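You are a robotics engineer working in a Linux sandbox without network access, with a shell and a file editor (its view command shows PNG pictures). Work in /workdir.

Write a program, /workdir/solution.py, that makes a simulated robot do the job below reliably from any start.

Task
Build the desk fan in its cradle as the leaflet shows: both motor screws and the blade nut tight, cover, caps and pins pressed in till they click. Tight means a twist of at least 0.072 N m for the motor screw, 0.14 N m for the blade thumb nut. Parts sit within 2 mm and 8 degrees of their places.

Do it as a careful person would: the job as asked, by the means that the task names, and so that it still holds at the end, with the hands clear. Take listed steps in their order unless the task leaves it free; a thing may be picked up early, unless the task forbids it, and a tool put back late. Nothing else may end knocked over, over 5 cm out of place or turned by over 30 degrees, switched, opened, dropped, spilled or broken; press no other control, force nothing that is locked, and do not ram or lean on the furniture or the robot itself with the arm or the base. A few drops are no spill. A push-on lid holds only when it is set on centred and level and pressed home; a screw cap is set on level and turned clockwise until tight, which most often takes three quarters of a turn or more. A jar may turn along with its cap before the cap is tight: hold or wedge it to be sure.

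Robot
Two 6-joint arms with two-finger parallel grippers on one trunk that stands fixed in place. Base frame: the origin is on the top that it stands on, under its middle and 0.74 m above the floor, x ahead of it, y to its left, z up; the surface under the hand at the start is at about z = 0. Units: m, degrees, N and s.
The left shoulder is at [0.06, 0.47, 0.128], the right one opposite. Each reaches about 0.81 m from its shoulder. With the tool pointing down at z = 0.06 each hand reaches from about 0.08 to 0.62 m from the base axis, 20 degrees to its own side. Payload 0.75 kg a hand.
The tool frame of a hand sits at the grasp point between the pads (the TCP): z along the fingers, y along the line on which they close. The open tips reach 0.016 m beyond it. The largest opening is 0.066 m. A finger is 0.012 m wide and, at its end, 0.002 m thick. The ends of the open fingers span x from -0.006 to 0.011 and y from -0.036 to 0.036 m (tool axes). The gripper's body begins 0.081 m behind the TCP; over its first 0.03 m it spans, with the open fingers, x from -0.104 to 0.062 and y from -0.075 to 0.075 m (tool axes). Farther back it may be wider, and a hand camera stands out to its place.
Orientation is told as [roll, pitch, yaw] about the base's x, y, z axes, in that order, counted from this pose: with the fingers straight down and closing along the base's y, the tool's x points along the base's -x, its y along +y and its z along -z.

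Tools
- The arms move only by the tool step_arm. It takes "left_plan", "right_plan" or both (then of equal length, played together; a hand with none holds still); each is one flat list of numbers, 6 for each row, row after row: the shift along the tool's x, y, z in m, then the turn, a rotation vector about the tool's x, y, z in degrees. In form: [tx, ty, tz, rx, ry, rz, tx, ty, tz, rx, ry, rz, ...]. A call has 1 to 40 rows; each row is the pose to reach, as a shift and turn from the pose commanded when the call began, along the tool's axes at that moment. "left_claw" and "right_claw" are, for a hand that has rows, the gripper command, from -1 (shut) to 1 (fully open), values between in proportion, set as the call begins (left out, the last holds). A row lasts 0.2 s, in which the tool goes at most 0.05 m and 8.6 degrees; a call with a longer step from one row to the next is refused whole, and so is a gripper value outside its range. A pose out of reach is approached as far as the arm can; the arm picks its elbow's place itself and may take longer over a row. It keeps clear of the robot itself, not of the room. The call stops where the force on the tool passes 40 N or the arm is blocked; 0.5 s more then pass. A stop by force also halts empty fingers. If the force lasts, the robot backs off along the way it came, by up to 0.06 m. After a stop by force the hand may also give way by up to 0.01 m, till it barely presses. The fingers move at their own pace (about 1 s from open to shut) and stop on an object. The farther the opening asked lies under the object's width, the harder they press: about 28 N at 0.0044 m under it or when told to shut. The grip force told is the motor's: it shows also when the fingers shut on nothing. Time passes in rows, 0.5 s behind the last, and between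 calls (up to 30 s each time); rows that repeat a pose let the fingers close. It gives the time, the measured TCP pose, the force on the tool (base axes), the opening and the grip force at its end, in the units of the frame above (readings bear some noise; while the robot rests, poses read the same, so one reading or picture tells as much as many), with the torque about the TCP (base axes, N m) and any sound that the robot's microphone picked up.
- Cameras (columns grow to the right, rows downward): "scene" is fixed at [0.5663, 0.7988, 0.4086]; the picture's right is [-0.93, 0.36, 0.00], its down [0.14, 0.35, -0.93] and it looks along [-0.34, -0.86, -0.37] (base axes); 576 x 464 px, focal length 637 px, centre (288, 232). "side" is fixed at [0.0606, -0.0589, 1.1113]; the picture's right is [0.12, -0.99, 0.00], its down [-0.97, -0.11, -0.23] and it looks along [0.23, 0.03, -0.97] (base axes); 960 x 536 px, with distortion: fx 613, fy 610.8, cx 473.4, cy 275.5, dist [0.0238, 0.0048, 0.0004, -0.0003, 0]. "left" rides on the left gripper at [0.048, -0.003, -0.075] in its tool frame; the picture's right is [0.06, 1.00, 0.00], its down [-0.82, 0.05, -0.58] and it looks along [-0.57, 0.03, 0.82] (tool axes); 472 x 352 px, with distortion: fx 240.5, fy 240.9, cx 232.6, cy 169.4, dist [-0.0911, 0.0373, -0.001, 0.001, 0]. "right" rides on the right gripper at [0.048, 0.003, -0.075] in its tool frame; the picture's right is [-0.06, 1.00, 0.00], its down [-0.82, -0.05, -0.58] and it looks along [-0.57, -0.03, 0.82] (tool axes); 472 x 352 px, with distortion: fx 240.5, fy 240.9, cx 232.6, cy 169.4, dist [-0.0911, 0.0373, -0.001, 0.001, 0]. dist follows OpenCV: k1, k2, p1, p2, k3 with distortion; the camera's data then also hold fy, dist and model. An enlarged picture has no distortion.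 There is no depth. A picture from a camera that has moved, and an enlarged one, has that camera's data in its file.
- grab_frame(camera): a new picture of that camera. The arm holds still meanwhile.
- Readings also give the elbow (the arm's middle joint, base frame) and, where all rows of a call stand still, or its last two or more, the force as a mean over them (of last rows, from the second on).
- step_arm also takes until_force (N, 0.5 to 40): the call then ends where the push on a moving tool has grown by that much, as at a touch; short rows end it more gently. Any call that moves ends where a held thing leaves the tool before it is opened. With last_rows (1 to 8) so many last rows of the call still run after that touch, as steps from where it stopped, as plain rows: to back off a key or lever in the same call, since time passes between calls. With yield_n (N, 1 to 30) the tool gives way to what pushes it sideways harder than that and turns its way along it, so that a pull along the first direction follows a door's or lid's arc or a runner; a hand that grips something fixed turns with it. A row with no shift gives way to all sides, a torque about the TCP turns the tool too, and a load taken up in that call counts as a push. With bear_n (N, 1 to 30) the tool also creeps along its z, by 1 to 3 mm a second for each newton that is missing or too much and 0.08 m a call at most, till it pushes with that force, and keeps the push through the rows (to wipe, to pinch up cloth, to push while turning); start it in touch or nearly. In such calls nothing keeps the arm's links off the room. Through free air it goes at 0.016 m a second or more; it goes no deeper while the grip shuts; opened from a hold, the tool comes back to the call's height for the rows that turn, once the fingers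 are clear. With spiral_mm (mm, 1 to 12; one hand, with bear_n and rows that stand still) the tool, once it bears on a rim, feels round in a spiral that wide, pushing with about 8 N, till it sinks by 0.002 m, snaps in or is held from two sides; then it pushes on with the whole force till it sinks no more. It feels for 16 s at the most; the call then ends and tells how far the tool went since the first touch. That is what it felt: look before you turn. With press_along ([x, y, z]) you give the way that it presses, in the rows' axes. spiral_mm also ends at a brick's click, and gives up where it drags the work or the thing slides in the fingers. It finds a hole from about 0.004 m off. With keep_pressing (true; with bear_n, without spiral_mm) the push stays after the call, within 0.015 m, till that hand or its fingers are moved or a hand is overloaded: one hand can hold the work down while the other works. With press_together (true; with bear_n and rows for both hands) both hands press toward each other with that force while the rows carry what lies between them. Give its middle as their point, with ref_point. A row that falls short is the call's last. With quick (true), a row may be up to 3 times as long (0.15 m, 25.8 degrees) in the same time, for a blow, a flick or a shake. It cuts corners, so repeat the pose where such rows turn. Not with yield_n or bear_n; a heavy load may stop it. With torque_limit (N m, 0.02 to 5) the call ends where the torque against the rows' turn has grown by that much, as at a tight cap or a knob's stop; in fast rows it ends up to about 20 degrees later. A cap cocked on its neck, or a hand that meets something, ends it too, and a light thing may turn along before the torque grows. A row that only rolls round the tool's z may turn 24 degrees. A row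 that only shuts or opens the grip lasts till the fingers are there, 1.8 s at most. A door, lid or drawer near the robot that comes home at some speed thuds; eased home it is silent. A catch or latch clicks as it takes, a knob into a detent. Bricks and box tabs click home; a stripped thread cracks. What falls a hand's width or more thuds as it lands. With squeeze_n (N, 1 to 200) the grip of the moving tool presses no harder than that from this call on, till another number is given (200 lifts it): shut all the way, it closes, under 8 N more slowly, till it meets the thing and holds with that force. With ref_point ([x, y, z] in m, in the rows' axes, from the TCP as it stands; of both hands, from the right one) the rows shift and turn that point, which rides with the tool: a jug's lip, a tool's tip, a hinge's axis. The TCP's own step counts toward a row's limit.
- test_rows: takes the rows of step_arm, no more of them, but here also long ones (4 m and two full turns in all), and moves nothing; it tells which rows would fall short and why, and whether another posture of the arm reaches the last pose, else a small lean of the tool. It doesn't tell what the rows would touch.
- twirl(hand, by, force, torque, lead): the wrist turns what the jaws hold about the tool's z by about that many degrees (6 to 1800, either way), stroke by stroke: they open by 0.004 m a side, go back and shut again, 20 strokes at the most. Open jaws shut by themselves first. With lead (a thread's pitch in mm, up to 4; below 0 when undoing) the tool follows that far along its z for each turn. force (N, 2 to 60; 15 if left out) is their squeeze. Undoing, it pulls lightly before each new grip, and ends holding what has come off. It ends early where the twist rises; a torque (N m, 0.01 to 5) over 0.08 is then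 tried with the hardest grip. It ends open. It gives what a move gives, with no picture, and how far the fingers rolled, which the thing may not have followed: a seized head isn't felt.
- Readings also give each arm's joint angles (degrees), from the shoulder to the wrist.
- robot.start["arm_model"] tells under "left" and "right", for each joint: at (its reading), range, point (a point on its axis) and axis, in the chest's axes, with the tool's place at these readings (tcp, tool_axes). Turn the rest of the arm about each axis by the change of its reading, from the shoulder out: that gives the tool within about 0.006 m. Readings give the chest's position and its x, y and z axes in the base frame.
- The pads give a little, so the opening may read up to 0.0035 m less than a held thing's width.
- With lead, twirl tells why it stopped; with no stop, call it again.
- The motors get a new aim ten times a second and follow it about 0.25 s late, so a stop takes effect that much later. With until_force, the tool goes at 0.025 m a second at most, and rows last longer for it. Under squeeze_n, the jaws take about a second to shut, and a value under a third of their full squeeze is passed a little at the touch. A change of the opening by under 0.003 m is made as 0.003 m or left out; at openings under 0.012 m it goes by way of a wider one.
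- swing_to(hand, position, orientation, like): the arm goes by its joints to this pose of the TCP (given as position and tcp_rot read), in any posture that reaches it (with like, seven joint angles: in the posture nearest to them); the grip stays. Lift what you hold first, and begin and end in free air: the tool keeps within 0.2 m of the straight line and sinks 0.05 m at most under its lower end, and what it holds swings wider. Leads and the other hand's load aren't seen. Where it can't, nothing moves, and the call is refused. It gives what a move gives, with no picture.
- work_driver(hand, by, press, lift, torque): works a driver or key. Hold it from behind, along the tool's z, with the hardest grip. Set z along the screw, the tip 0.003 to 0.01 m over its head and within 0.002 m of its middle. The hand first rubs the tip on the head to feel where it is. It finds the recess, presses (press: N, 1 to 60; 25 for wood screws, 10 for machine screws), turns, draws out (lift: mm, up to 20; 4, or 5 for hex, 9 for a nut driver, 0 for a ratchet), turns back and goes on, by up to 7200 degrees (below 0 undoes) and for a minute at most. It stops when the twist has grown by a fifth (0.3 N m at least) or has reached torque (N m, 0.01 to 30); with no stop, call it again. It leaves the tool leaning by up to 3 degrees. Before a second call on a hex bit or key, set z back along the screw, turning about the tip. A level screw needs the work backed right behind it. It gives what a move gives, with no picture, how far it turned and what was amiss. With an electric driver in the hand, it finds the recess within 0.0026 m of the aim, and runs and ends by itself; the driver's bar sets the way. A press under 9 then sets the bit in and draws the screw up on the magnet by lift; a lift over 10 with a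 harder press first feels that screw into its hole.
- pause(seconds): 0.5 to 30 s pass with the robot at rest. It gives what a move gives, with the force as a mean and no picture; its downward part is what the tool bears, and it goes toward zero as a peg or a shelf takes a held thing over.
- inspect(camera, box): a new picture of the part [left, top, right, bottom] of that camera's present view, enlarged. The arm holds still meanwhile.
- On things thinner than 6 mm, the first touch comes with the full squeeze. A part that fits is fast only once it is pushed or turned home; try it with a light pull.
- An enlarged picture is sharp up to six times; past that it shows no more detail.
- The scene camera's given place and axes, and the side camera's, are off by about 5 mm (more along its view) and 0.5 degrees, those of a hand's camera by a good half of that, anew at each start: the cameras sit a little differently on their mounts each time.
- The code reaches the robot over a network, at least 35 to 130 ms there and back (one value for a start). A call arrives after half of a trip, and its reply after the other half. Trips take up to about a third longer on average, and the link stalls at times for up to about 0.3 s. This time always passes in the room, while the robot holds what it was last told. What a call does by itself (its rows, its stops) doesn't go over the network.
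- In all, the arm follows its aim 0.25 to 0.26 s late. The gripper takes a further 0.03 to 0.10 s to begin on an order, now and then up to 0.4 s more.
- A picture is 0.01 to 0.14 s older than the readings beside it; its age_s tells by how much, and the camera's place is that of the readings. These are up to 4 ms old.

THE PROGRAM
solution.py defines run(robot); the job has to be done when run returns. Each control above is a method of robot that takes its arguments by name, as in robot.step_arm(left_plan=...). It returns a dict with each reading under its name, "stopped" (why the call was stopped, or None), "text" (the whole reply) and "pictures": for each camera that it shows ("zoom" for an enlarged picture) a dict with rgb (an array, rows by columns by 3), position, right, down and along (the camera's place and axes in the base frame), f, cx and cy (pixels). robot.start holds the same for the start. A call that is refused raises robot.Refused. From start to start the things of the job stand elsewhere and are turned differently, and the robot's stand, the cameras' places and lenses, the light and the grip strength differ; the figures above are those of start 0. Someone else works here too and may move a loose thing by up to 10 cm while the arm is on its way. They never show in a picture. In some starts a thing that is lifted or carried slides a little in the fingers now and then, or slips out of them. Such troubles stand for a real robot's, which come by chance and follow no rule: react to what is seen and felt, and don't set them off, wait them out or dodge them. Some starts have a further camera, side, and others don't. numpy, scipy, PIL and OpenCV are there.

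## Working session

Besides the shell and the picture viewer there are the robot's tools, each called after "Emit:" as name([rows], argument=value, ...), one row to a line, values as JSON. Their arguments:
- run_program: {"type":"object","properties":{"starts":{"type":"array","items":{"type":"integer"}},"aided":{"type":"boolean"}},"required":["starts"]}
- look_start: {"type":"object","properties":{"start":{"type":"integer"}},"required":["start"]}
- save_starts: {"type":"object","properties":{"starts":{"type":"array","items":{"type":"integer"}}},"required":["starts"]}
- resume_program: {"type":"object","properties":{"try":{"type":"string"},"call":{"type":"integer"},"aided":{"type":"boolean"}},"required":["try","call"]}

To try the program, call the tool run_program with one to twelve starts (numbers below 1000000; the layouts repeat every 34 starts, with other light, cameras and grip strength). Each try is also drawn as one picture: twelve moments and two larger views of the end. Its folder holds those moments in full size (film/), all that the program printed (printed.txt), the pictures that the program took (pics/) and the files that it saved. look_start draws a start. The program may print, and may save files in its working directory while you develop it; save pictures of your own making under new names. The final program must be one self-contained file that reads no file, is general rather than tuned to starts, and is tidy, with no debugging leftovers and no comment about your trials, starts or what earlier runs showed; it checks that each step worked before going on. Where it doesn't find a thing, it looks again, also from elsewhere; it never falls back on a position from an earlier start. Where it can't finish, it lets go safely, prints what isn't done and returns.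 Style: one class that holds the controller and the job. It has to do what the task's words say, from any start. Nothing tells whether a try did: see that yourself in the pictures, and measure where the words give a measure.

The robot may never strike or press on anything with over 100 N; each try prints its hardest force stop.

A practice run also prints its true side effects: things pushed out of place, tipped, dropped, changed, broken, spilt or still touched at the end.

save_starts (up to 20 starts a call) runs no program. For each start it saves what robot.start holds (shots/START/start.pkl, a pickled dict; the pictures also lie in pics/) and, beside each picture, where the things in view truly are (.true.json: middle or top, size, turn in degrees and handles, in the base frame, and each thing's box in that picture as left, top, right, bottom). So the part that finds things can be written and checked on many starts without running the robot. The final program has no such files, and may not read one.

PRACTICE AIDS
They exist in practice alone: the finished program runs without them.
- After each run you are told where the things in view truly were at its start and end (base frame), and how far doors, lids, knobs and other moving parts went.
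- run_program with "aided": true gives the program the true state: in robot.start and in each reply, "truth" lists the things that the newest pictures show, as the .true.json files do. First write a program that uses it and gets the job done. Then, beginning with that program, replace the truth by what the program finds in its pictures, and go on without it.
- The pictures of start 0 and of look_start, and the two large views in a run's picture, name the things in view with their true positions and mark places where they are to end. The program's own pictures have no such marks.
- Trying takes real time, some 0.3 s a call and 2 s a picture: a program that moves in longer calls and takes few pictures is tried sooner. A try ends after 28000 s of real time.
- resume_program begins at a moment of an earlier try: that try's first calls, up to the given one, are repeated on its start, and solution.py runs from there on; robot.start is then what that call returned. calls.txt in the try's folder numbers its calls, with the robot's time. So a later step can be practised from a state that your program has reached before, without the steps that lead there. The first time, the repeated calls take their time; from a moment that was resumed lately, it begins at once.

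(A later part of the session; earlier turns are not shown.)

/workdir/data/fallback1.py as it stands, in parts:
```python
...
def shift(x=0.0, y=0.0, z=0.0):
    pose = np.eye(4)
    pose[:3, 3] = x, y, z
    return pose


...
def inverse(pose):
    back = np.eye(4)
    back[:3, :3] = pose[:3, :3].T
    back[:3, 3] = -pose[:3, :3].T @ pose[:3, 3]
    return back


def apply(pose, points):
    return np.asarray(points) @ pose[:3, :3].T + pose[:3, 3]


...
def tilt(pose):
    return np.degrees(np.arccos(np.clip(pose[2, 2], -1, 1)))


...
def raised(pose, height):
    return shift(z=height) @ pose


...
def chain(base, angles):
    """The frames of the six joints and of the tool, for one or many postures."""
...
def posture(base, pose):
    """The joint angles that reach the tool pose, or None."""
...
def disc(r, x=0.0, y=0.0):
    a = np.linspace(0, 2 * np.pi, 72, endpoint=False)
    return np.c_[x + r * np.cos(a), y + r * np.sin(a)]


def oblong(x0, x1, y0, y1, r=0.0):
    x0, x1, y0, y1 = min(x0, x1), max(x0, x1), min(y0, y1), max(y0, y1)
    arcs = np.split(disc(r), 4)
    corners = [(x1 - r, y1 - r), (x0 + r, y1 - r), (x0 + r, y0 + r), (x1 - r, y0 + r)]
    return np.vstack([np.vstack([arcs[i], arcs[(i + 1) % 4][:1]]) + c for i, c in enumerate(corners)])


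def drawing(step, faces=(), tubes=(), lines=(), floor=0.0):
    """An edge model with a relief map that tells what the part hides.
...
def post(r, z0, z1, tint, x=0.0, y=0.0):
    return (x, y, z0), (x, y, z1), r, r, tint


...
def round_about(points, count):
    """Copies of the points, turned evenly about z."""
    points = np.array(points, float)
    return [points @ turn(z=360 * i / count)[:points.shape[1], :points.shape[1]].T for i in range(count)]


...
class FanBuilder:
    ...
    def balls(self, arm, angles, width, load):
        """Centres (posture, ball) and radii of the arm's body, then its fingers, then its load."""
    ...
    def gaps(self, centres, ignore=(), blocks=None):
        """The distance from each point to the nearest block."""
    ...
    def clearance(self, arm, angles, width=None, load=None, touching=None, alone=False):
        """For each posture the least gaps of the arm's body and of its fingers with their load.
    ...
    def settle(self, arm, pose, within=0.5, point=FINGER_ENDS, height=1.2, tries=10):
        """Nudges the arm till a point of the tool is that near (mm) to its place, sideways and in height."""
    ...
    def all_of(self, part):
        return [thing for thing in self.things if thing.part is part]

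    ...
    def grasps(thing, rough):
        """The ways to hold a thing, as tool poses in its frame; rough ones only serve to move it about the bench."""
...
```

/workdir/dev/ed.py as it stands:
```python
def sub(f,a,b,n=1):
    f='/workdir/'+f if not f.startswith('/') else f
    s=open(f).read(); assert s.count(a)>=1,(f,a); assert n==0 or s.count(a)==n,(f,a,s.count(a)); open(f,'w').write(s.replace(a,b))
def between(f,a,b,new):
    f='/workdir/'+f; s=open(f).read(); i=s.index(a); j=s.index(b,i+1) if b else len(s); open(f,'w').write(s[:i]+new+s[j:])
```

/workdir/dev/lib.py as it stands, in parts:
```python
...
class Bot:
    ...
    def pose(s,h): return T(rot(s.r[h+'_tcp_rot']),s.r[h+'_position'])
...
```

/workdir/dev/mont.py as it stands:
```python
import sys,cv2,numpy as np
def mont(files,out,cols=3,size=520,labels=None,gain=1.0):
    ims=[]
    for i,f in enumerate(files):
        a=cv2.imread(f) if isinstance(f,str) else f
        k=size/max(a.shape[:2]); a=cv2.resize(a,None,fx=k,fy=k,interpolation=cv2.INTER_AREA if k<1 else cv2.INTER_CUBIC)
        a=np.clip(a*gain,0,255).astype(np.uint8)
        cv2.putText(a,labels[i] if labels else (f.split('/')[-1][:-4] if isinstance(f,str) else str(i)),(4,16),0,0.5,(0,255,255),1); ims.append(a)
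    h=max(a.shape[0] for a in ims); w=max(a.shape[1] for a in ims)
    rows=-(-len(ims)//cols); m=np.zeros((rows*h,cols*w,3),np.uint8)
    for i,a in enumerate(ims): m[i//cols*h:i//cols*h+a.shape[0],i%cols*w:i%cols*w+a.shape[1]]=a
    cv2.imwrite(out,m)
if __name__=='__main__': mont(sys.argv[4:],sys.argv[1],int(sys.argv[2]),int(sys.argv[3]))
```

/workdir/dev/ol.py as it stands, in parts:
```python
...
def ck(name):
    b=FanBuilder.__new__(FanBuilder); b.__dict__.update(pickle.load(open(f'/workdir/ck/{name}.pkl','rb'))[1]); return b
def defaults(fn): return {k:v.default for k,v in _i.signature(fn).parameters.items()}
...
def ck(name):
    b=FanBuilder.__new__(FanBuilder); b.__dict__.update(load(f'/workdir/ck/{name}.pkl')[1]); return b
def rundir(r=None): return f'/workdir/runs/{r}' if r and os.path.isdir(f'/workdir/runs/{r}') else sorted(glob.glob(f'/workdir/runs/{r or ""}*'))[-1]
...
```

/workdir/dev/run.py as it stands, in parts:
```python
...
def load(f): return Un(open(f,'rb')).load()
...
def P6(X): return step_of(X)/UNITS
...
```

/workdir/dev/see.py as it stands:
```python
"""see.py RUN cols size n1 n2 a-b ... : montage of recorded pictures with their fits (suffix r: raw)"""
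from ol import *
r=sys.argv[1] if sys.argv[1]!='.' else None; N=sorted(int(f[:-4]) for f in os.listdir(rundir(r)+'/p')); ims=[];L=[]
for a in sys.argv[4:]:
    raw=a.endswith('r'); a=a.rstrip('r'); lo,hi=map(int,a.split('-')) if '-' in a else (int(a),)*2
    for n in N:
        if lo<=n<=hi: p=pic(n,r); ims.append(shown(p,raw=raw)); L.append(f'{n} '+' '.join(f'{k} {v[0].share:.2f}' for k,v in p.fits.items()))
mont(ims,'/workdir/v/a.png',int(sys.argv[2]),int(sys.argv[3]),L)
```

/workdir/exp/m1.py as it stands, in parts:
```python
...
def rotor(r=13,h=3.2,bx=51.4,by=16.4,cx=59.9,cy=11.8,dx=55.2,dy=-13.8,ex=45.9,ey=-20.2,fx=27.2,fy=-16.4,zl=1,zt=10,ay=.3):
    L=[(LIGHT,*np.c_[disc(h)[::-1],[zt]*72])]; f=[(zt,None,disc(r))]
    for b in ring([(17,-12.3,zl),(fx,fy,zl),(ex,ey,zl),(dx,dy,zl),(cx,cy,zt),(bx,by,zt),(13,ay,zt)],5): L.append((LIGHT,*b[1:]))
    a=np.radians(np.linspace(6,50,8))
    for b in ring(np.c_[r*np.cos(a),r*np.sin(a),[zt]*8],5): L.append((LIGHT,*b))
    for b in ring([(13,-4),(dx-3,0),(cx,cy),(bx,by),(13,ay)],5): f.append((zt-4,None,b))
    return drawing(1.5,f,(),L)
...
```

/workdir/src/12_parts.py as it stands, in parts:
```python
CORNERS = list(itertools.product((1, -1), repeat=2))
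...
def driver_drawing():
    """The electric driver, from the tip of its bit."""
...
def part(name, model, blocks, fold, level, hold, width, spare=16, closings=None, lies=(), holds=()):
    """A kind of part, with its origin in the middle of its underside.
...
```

View /workdir/v/a.png

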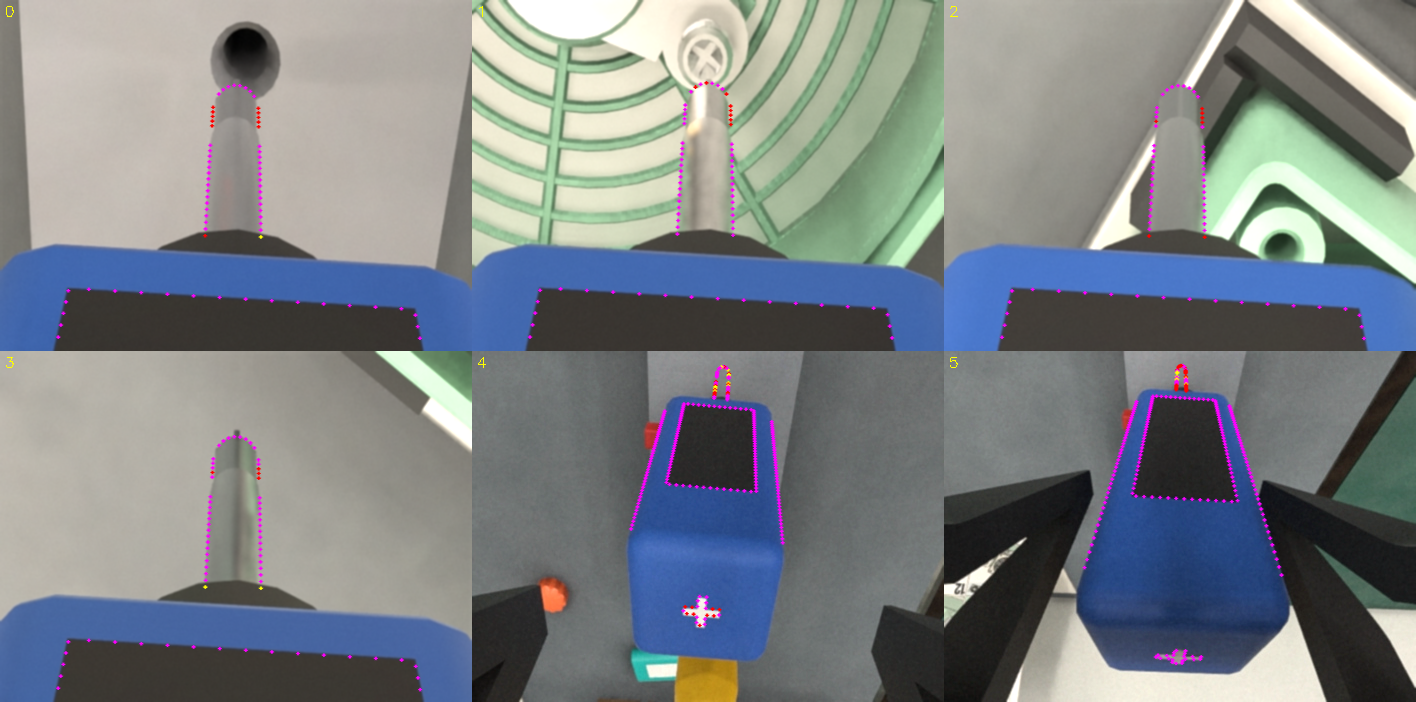

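```bash
cd /workdir/dev; ./py <<'E'
import re
D=load('/workdir/data/driver16.pkl')
U=[[(236.5,83),(329.8,46.3),(197,79),(71,53)],[(236.6,82.5),(290.8,41),(169.3,85),(50,187.2)]]
def fn(cx=14.5,cy=14.8,rc=5.9,px=20.2,py=13.0,z0=123.8,z1=188.,rs=3.3,zc=11.,zt=218.5):
    cross = np.vstack(round_about([(5, -1.2), (5, 1.2), (1.2, 1.2)], 4))
    pad = [(-px, y, z) for y, z in ((py, z0), (py, z1), (-py, z1), (-py, z0), (py, z0))]
    tubes = [post(rc, 121, 208, BLUE, cx * a, cy * b) for a, b in CORNERS] + [post(rs, 26, 56, ANY)]
    arc=[(ANY,(*a,zc),(*c,zc)) for a,c in zip(disc(3.2)[24:48:6],disc(3.2)[30:54:6])]
    m=drawing(2, [(214, None, oblong(-19.7, 19.7, -20.2, 20.2, 5.5))], tubes, [(BLUE, *pad),rim(LIGHT,zt,cross)]+arc, 114); m.doubt=1e-6; return m
par=defaults(fn); m=fn(**par)
def F(P,X):
    for rc in (3,2,1.5): r=B.fit(m,P,X,(4,4,4,4,4,4),rc); X=r.pose
    return r
for (X,P),u in zip(D[2:],U):
    r=F(P[:2],F(P[:1],X).pose); t=tri(*zip(P[1:],u)); o,d=ray(P[1],u[0]); o=apply(inverse(r.pose),o); d=r.pose[:3,:3].T@d
    print('tip in model',apply(inverse(r.pose),t)/MM,(o-d*o[2]/d[2])/MM,round(r.share,2),round(r.exact,2),'whole only',P6(inverse(r.pose)@F(P[:1],X).pose))
for r in sorted(os.listdir('/workdir/runs')):
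    if r[:3] not in ('065','069'): continue
    T=open(rundir(r)+'/log.txt').read(); o=[]
    for n in re.findall(r'\[(\d+) .*locate electric driver',T)[:2]:
        p=pic(n,r); o.append(F([p],p.fits['electric driver'][0].pose).pose[:3,3]/MM)
    h=[]
    S=int(r.split('start')[1]); b=ck(f'{S}_screws')
    for n in re.findall(r'heard: click\n.*\n\[(\d+) .*check_load electric',T):
        p=pic(n,r); X=F([p],p.fits['electric driver'][0].pose).pose; x=apply(inverse(b.the(MOTOR).pose),X[:3,3])/MM-(0,0,30.5); x[0]-=26*np.sign(x[0]); h.append(x.round(1))
    print(r,*[x.round(1) for x in o],'|',*h)
E
```

```text
tip in model [ 0.43  0.64 -1.77] [-0.34  0.15  0.  ] 0.97 0.81 whole only [ 0.18  0.01  0.01  0.01 -0.04 -0.05]
tip in model [ 0.03  0.73 -2.21] [-0.43  0.16  0.  ] 0.91 0.73 whole only [ 0.25  0.65  0.01  0.18 -0.06  0.53]
065_start1 [ -5.6 424.9   8.1] [ -5.1 425.    8.5] | [-0.6 -0.1 -6.5] [-0.8  0.1 -6.7]
065_start18 [ -4.9 425.3   9.7] [ -4.8 425.2   9.3] | [-0.8  0.7 -6.3] [-0.6  0.7 -6.1]
065_start2 [ -5.9 424.2   8.1] [ -5.3 424.8   8.3] | [-0.4  0.8 -6.9] [-0.4  0.9 -9.9]
065_start3 [ -5.6 425.5   8.9] [ -5.7 425.4   8.9] | [-0.8  0.6 -6.8] [-0.2 -0.4 -6.6]
065_start4 [ -5.6 425.    8.7] [ -5.4 425.2   8.9] | [ 0.3 -0.5 -6.8] [ 0.7  0.2 -6.7]Traceback (most recent call last):
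  File "/workdir/dev/_t.py", line 24, in <module>
    S=int(r.split('start')[1]); b=ck(f'{S}_screws')
                                  ~~^^^^^^^^^^^^^^^
  File "/workdir/dev/ol.py", line 80, in ck
    b=FanBuilder.__new__(FanBuilder); b.__dict__.update(load(f'/workdir/ck/{name}.pkl')[1]); return b
                                                        ~~~~^^^^^^^^^^^^^^^^^^^^^^^^^^^
  File "/workdir/dev/run.py", line 53, in load
    def load(f): return Un(open(f,'rb')).load()
                           ~~~~^^^^^^^^
FileNotFoundError: [Errno 2] No such file or directory: '/workdir/ck/6_screws.pkl'
```

```bash
cd /workdir/dev; python3 - <<'E'
from ed import *
between('src/12_parts.py','def driver_drawing():','def part(','''def driver_drawing():
    """The electric driver, from the tip of its bit."""
    cross = np.vstack(round_about([(5, -1.2), (5, 1.2), (1.2, 1.2)], 4))
    pad = [(-20.3, y, z) for y, z in ((13, 126.1), (13, 190.3), (-13, 190.3), (-13, 126.1), (13, 126.1))]
    tubes = [post(5.9, 123, 210, BLUE, 14.6 * a, 14.8 * b) for a, b in CORNERS] + [post(3.3, 28, 58, ANY)]
    lines = [rim(LIGHT, 220.8, cross), (BLUE, *pad), (ANY, *np.c_[disc(3.2)[24:49], [13.3] * 25]), (ANY, (0, 0, 0), (0, 0, 0.1))]
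    return drawing(2, [(216, None, oblong(-19.8, 19.8, -20.2, 20.2, 5.5))], tubes, lines, 116)


''')
E
cd ..; W=150 dev/lt 069_start15 "fingers missed" 7 1 2;  grep -A9 "lower.*" runs/069_start16/log.txt | tail -75 | grep "lower\|press\|snap\|thumb" | cut -c1-150
```

```text
[489 805s] ===== rotor
[493 815s] locate motor 5 True share 0.97 ex 0.76 n 235 moved [0.24 -0.46 -0.03 -0.28 0.19 2.98] ERR [-0.4 -0. 0. ]
[494 815s] locate housing 1 True share 0.93 ex 0.73 n 1153 moved [-1.17 -0.15 0.17 -0.16 -0.42 0.32] ERR [-0.5 -0.6 -0.3]
[494 815s] >> pick rotor 4 right lean 0 at [317.14 -329.28 1.08]
[497 823s] locate rotor 4 True share 0.99 ex 0.85 n 314 moved [3.77 -0.89 0.42 -0.04 -0.05 5. ] ERR [0.7 0.3 1.5]
[499 824s] locate rotor 4 True share 0.99 ex 0.84 n 300 moved [-0.11 0.31 0.24 0.04 0.01 -0.04] ERR [0.4 0.4 1.3]
[504 829s] settle 0.24
[507 834s] TROUBLE the fingers missed the rotor
[507 834s] >> recover
[511 840s] >> find rotor 4
[514 843s] locate rotor 4 True share 0.99 ex 0.85 n 430 moved [1.14 -1.02 0.54 0.13 0. -2.98] ERR [0.9 0.4 1.6]
[514 843s] >> pick rotor 4 right lean 0 at [315.94 -328.61 1.62]
[517 848s] locate rotor 4 True share 0.99 ex 0.86 n 314 moved [-0.13 -0.05 -0.03 -0.22 0.05 -0.06] ERR [0.9 0.3 1.6]
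[519 850s] locate rotor 4 True share 0.98 ex 0.86 n 300 moved [0.12 0.03 0.06 -0.03 -0.06 0. ] ERR [0.9 0.4 1.7]
[524 854s] settle 0.46
[527 859s] TROUBLE the fingers missed the rotor
[527 859s] >> recover
[1270 1892s 1084r] lower -0.1 off [ 0.26  0.73 -0.12 -0.08 -0.35 -0.19] xy [-0.26 -0.73]
[1301 1938s 1110r] lower -0.1 off [ 0.97 -1.05 -0.06  0.77 -0.95  0.7 ] xy [-0.42 -1.36]
[1315 1963s 1120r] TEXT heard: snap
[1315 1963s 1120r] press [0.3, -1.1, -1.5, -7.9]
[1317 1966s 1122r] thumb push pin 13 True
[1339 2005s 1141r] lower 0.4 off [ 2.03 -0.42  0.36  0.7  -0.71  0.6 ] xy [ 0.65 -1.97]
[1350 2023s 1150r] TEXT heard: snap
[1350 2023s 1150r] press [0.1, -0.7, -0.8, -1.2, -7.7]
[1352 2026s 1152r] thumb push pin 14 True
[1372 2081s 1182r] lower -0.5 off [-0.46  0.4  -1.18 -0.79 -0.17  0.46] xy [-0.05  1.22]
[1407 2145s 1214r] lower 0.1 off [ 0.71  0.84  0.05 -1.12 -0.29 -0.74] xy [ 0.  -1.1]
[1419 2168s 1225r] TEXT heard: snap
[1419 2168s 1225r] press [0.2, -0.9, -1.9, -7.2]
[1421 2171s 1226r] thumb push pin 15 True
[1446 2210s 1245r] lower 0.0 off [ 0.1   1.53  0.02 -0.18 -0.83 -0.84] xy [-1.28  0.86]
[1458 2231s 1256r] TEXT heard: snap
[1458 2231s 1256r] press [1.9, -0.3, -1.7, -1.9, -8.1]
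[1460 2234s 1257r] thumb push pin 16 True
[1485 2272s 1276r] lower 1.4 off [-0.18  0.83  1.4   0.06  0.27 -0.13] xy [ 0.66 -0.52]
[1495 2293s 1285r] TEXT heard: snap
[1495 2293s 1285r] press [1.1, -1.3, -1.9]
[1497 2296s 1286r] thumb hub cap 8 True
```

```bash
cd /workdir; sed -n '/^\[527 /,/^\[560 /p' runs/069_start15/log.txt | cut -c1-150 | head -16; cd dev; ./py <<'E'
import re
for r in sorted(os.listdir('/workdir/runs')):
    if r[:3] not in ('064','065','069'): continue
    T=open(rundir(r)+'/log.txt').read(); S=int(r.split('start')[1])
    if not os.path.exists(rundir(r)+'/joints.txt') or 'pick rotor' not in T: continue
    a=ck(f'{S}_cal'); J=[l.split() for l in open(rundir(r)+'/joints.txt')]
    for m in re.finditer(r'\[(\d+) .*>> pick rotor 4 (\w+).*\n.*\n.*locate rotor.*? (moved.*)\n.*settle.*\n(.*)',T):
        n=int(m[1]); arm=getattr(a,m[2]); rows=[j for j in J if n<int(j[0])<n+25 and j[2]=='pick']
        j=[j for j in rows if int(j[3])>=3][-2 if 'check_load' in m[4] else -1]
        q=np.radians(np.array(j[5:],float).reshape(4,6)); e=[apply(chain(arm.base,x)[6],FINGER_ENDS)/MM for x in q[:3]]
        print(r,e[1].round(1),'miss',(e[2]-e[1]).round(1),m[3][-20:],re.sub(r'share.*n \d+','',m[4])[18:90])
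E
```

```text
[527 859s 517r] TROUBLE the fingers missed the rotor
[527 859s 517r] >> recover
[531 864s 519r] >> find rotor 4
[534 869s 521r] locate rotor 4 True share 0.99 ex 0.86 n 428 moved [-3.42  1.17 -0.01  0.1   0.09  0.02] ERR [0.5 1.2 1.6]
[534 869s 521r] >> pick rotor 4 right  lean 0 at [ 312.55 -329.83    1.61]
[537 873s 523r] locate rotor 4 True share 0.99 ex 0.86 n 351 moved [ 0.06  0.02  0.01  0.03 -0.1  -0.03] ERR [0.6 1.2 1.6]
[539 875s 524r] locate rotor 4 True share 0.99 ex 0.84 n 304 moved [-0.08 -0.07 -0.44 -0.06 -0.07 -0.01] ERR [0.5 1.1 1.2]
[542 878s 525r] settle 0.44
[546 882s 527r] check_load rotor w 0.0236 share 0.98 ex 0.79 n 243 moved [-0.96 -0.81  0.01 -0.03  0.01  2.19] ERR [-0.1 -0.4  0.6]
[546 882s 527r] >> insert rotor [  -0.39   27.98   38.32    0.24    0.05 -143.99]
[550 903s 542r] check_load rotor w 0.0236 share 0.66 ex 0.46 n 165 moved [-0.94 -0.91  0.09  0.16  0.6   1.88] ERR [-0.9 -1.5 -0.1]
[551 903s 542r] locate housing 1 True share 0.67 ex 0.48 n 454 moved [ 0.2  -0.12  0.19  0.01  0.06  0.  ] ERR [-0.2 -0.7 -0.3]
[553 906s 544r] check_load rotor w 0.0236 share 0.75 ex 0.52 n 186 moved [-1.01 -0.87  0.03  0.17  0.61  1.85] ERR [-1.  -1.   0.2]
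[554 906s 544r] locate housing 1 True share 0.79 ex 0.52 n 478 moved [ 0.06  0.06  0.24  0.01 -0.1   0.02] ERR [-0.2 -0.7 -0.3]
[563 915s 550r] settle 0.30
[567 920s 554r] lower -0.5 off [ 0.79 -0.39 -0.5   0.05 -0.05 -0.03] xy [-0.87 -0.15]
064_start12 [ 180.8 -306.6    7.5] miss [ 1.5 -0.3  1.3] ERR [ 1.8 -1.   0.9] eck_load rotor w 0.0238  moved [ 1.22 -0.69  0.09  0.01 -0.03  1.1 ] ERR
064_start21 [ 196.8 -372.3    8.1] miss [ 1.5 -0.   0.9] ERR [-1.1 -1.1  1.5] eck_load rotor w 0.0241  moved [ 0.99 -0.35 -0.21 -0.02 -0.01  3.91] ERR
064_start23 [ 237.  -302.1    7.8] miss [0.4 0.3 2.2] ERR [ 1.9 -0.3  1.2] eck_load rotor w 0.024  moved [-0.74  0.2   0.01 -0.08 -0.    1.12] ERR 
065_start1 [ 259.1 -383.9    8.3] miss [0.2 0.3 1.3] 2] ERR [1.2 1.  1.7] eck_load rotor w 0.0239  moved [ 0.75 -0.66 -0.31  0.02 -0.11  1.05] ERR
065_start18 [ 265.3 -305.4    6.3] miss [1.1 0.6 3.4] ERR [ 3.2 -0.3 -0.3] eck_load rotor w 0.0238  moved [-0.43  0.85 -0.33 -0.01  0.03 -1.21] ERR
065_start2 [ 149.7 -307.6    7.8] miss [ 0.6  0.7 -0.3] ERR [ 1.6 -1.1  1.2] eck_load rotor w 0.0243  moved [ 0.2   1.29 -0.38 -0.06  0.11  5.57] ERR
065_start3 [ 280.4 -341.3    6.8] miss [1.1 0.5 4.5] ERR [-1.   0.7  0.2] OUBLE the fingers missed the rotor
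065_start3 [ 280.4 -350.7    6.5] miss [ 1.5 -0.1  1. ] ERR [-1.2  0.6 -0.1] eck_load rotor w 0.0238  moved [-0.09 -0.38  0.17  0.04 -0.05  1.2 ] ERR
065_start4 [ 191.8 -313.7    7.1] miss [ 0.5 -0.2 -0.3] 1] ERR [1.3 0.3 0.5] eck_load rotor w 0.0242  moved [-0.3  -0.45 -0.18  0.05  0.12  4.37] ERR
069_start13 [ 150.7 -381.3    8.4] miss [0.7 0.1 1.5] 2] ERR [0.7 0.  1.8] heck_load rotor w 0.0238  moved [ 1.23 -0.61 -0.53 -0.21 -0.21  2.11] ER
069_start14 [ 251.5 -410.7    7.9] miss [ 0.2 -0.4  0.8] 3] ERR [0.5 1.  1.3] eck_load rotor w 0.0242  moved [-0.14 -0.17 -0.08 -0.08 -0.15  2.08] ERR
069_start15 [ 317.5 -333.3   46.6] miss [0.9 0.4 2.4] 4] ERR [0.4 0.4 1.3] OUBLE the fingers missed the rotor
069_start15 [ 314.  -324.9   26.2] miss [ 0.7 -0.1  0.5]  ] ERR [0.9 0.4 1.7] OUBLE the fingers missed the rotor
069_start15 [ 314.  -325.1    7.8] miss [ 0.5 -0.2  2.4] 1] ERR [0.5 1.1 1.2] eck_load rotor w 0.0236  moved [-0.96 -0.81  0.01 -0.03  0.01  2.19] ERR
069_start16 [ 136.7 -390.2    6.8] miss [ 0.1 -0.2  1. ] ERR [-1.3 -1.1  0.2] heck_load rotor w 0.024  moved [ 0.1   0.64  0.09  0.02 -0.04  1.43] ERR
069_start9 [ 253.5 -408.1    7.6] miss [0.8 0.7 1.2] 1] ERR [1.7 1.5 0.9] eck_load rotor w 0.0237  moved [ 0.57  0.19  0.13 -0.15 -0.32 -0.55] ERR
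```

```bash
cd /workdir/dev; cat >> ol.py <<'E'
def why(b,t,rough=True,n=4,grasps=None):
    rows=[]
    for a in b.arms:
        for k,g in enumerate(grasps or b.grasps(t,rough)):
            T=t.pose@g.pose; Q=[posture(a.base,X) for X in (T,T@shift(z=-.05),raised(T,.025))]
            if any(q is None for q in Q): continue
            body,fing=(x.min()/MM for x in b.clearance(a,Q,g.opening,None,[t.name],True))
            rows.append((min(body-8,fing+1.5),body,fing,a,Q,g.opening,k,180-tilt(T)))
    out=[]
    for m,body,fing,a,Q,w,k,tl in sorted(rows,key=lambda r:-r[0])[:n]:
        c,r=b.balls(a,Q,w,None); nb=len(BODY); names=[x for x in b.blocks if x!=t.name]
        G=np.array([(b.gaps(c,blocks=b.blocks[x])-r).min(0) for x in names])
        out.append(f'{a.name[0]}{k} lean {tl:.0f} body {body:.0f} {names[G[:,1:nb].min(1).argmin()]} {G[:,1:nb].min()/MM:.0f} fing {fing:.1f} {names[G[:,nb:].min(1).argmin()]}')
    return f'{len(rows)} reach; '+' | '.join(out)
E
./py <<'E'
b=ck('9_nut'); t=b.the(BATTERY); print(P6(t.pose),b.blocks['leaflet'][[0,-1]]); print(why(b,t))
b=ck('14_guard'); t=b.all_of(PIN)[3]; print(P6(t.pose),t.pose[:3,2]); print(why(b,t))
E
python3 see.py 069_start9 2 472 629 633; cp ../v/a.png ../v/b.png; python3 see.py 069_start14 2 472 996-999; python3 -c "
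import cv2,numpy as np
a=cv2.imread('/workdir/v/a.png');b=cv2.imread('/workdir/v/b.png');cv2.imwrite('/workdir/v/a.png',np.hstack([b[:,:472],a]))"
```

```text
[302.74 250.47  -0.21   0.31  -0.08  16.03] [[313.96 -15.56   0.11 102.   213.     0.    26.  ]
 [385.96 -15.43   0.11  30.   213.     0.   275.6 ]]
56 reach; l9 lean 50 body -4 leaflet -4 fing -16.0 leaflet | l4 lean 60 body -8 leaflet -3 fing -17.1 leaflet | l118 lean 40 body -8 leaflet -8 fing -15.7 leaflet | l123 lean 50 body -9 leaflet -5 fing -17.0 leaflet
[113.84  21.97   2.22  55.18 -65.76  65.76] [-0.17 -0.97  0.17]
148 reach; r99 lean 0 body 16 front guard 2 16 fing -2.5 rack | r93 lean 10 body 12 front guard 2 12 fing -2.7 rack | r84 lean 20 body 8 front guard 2 8 fing -2.7 rack | r90 lean 10 body 14 front guard 2 14 fing -2.9 rack
```

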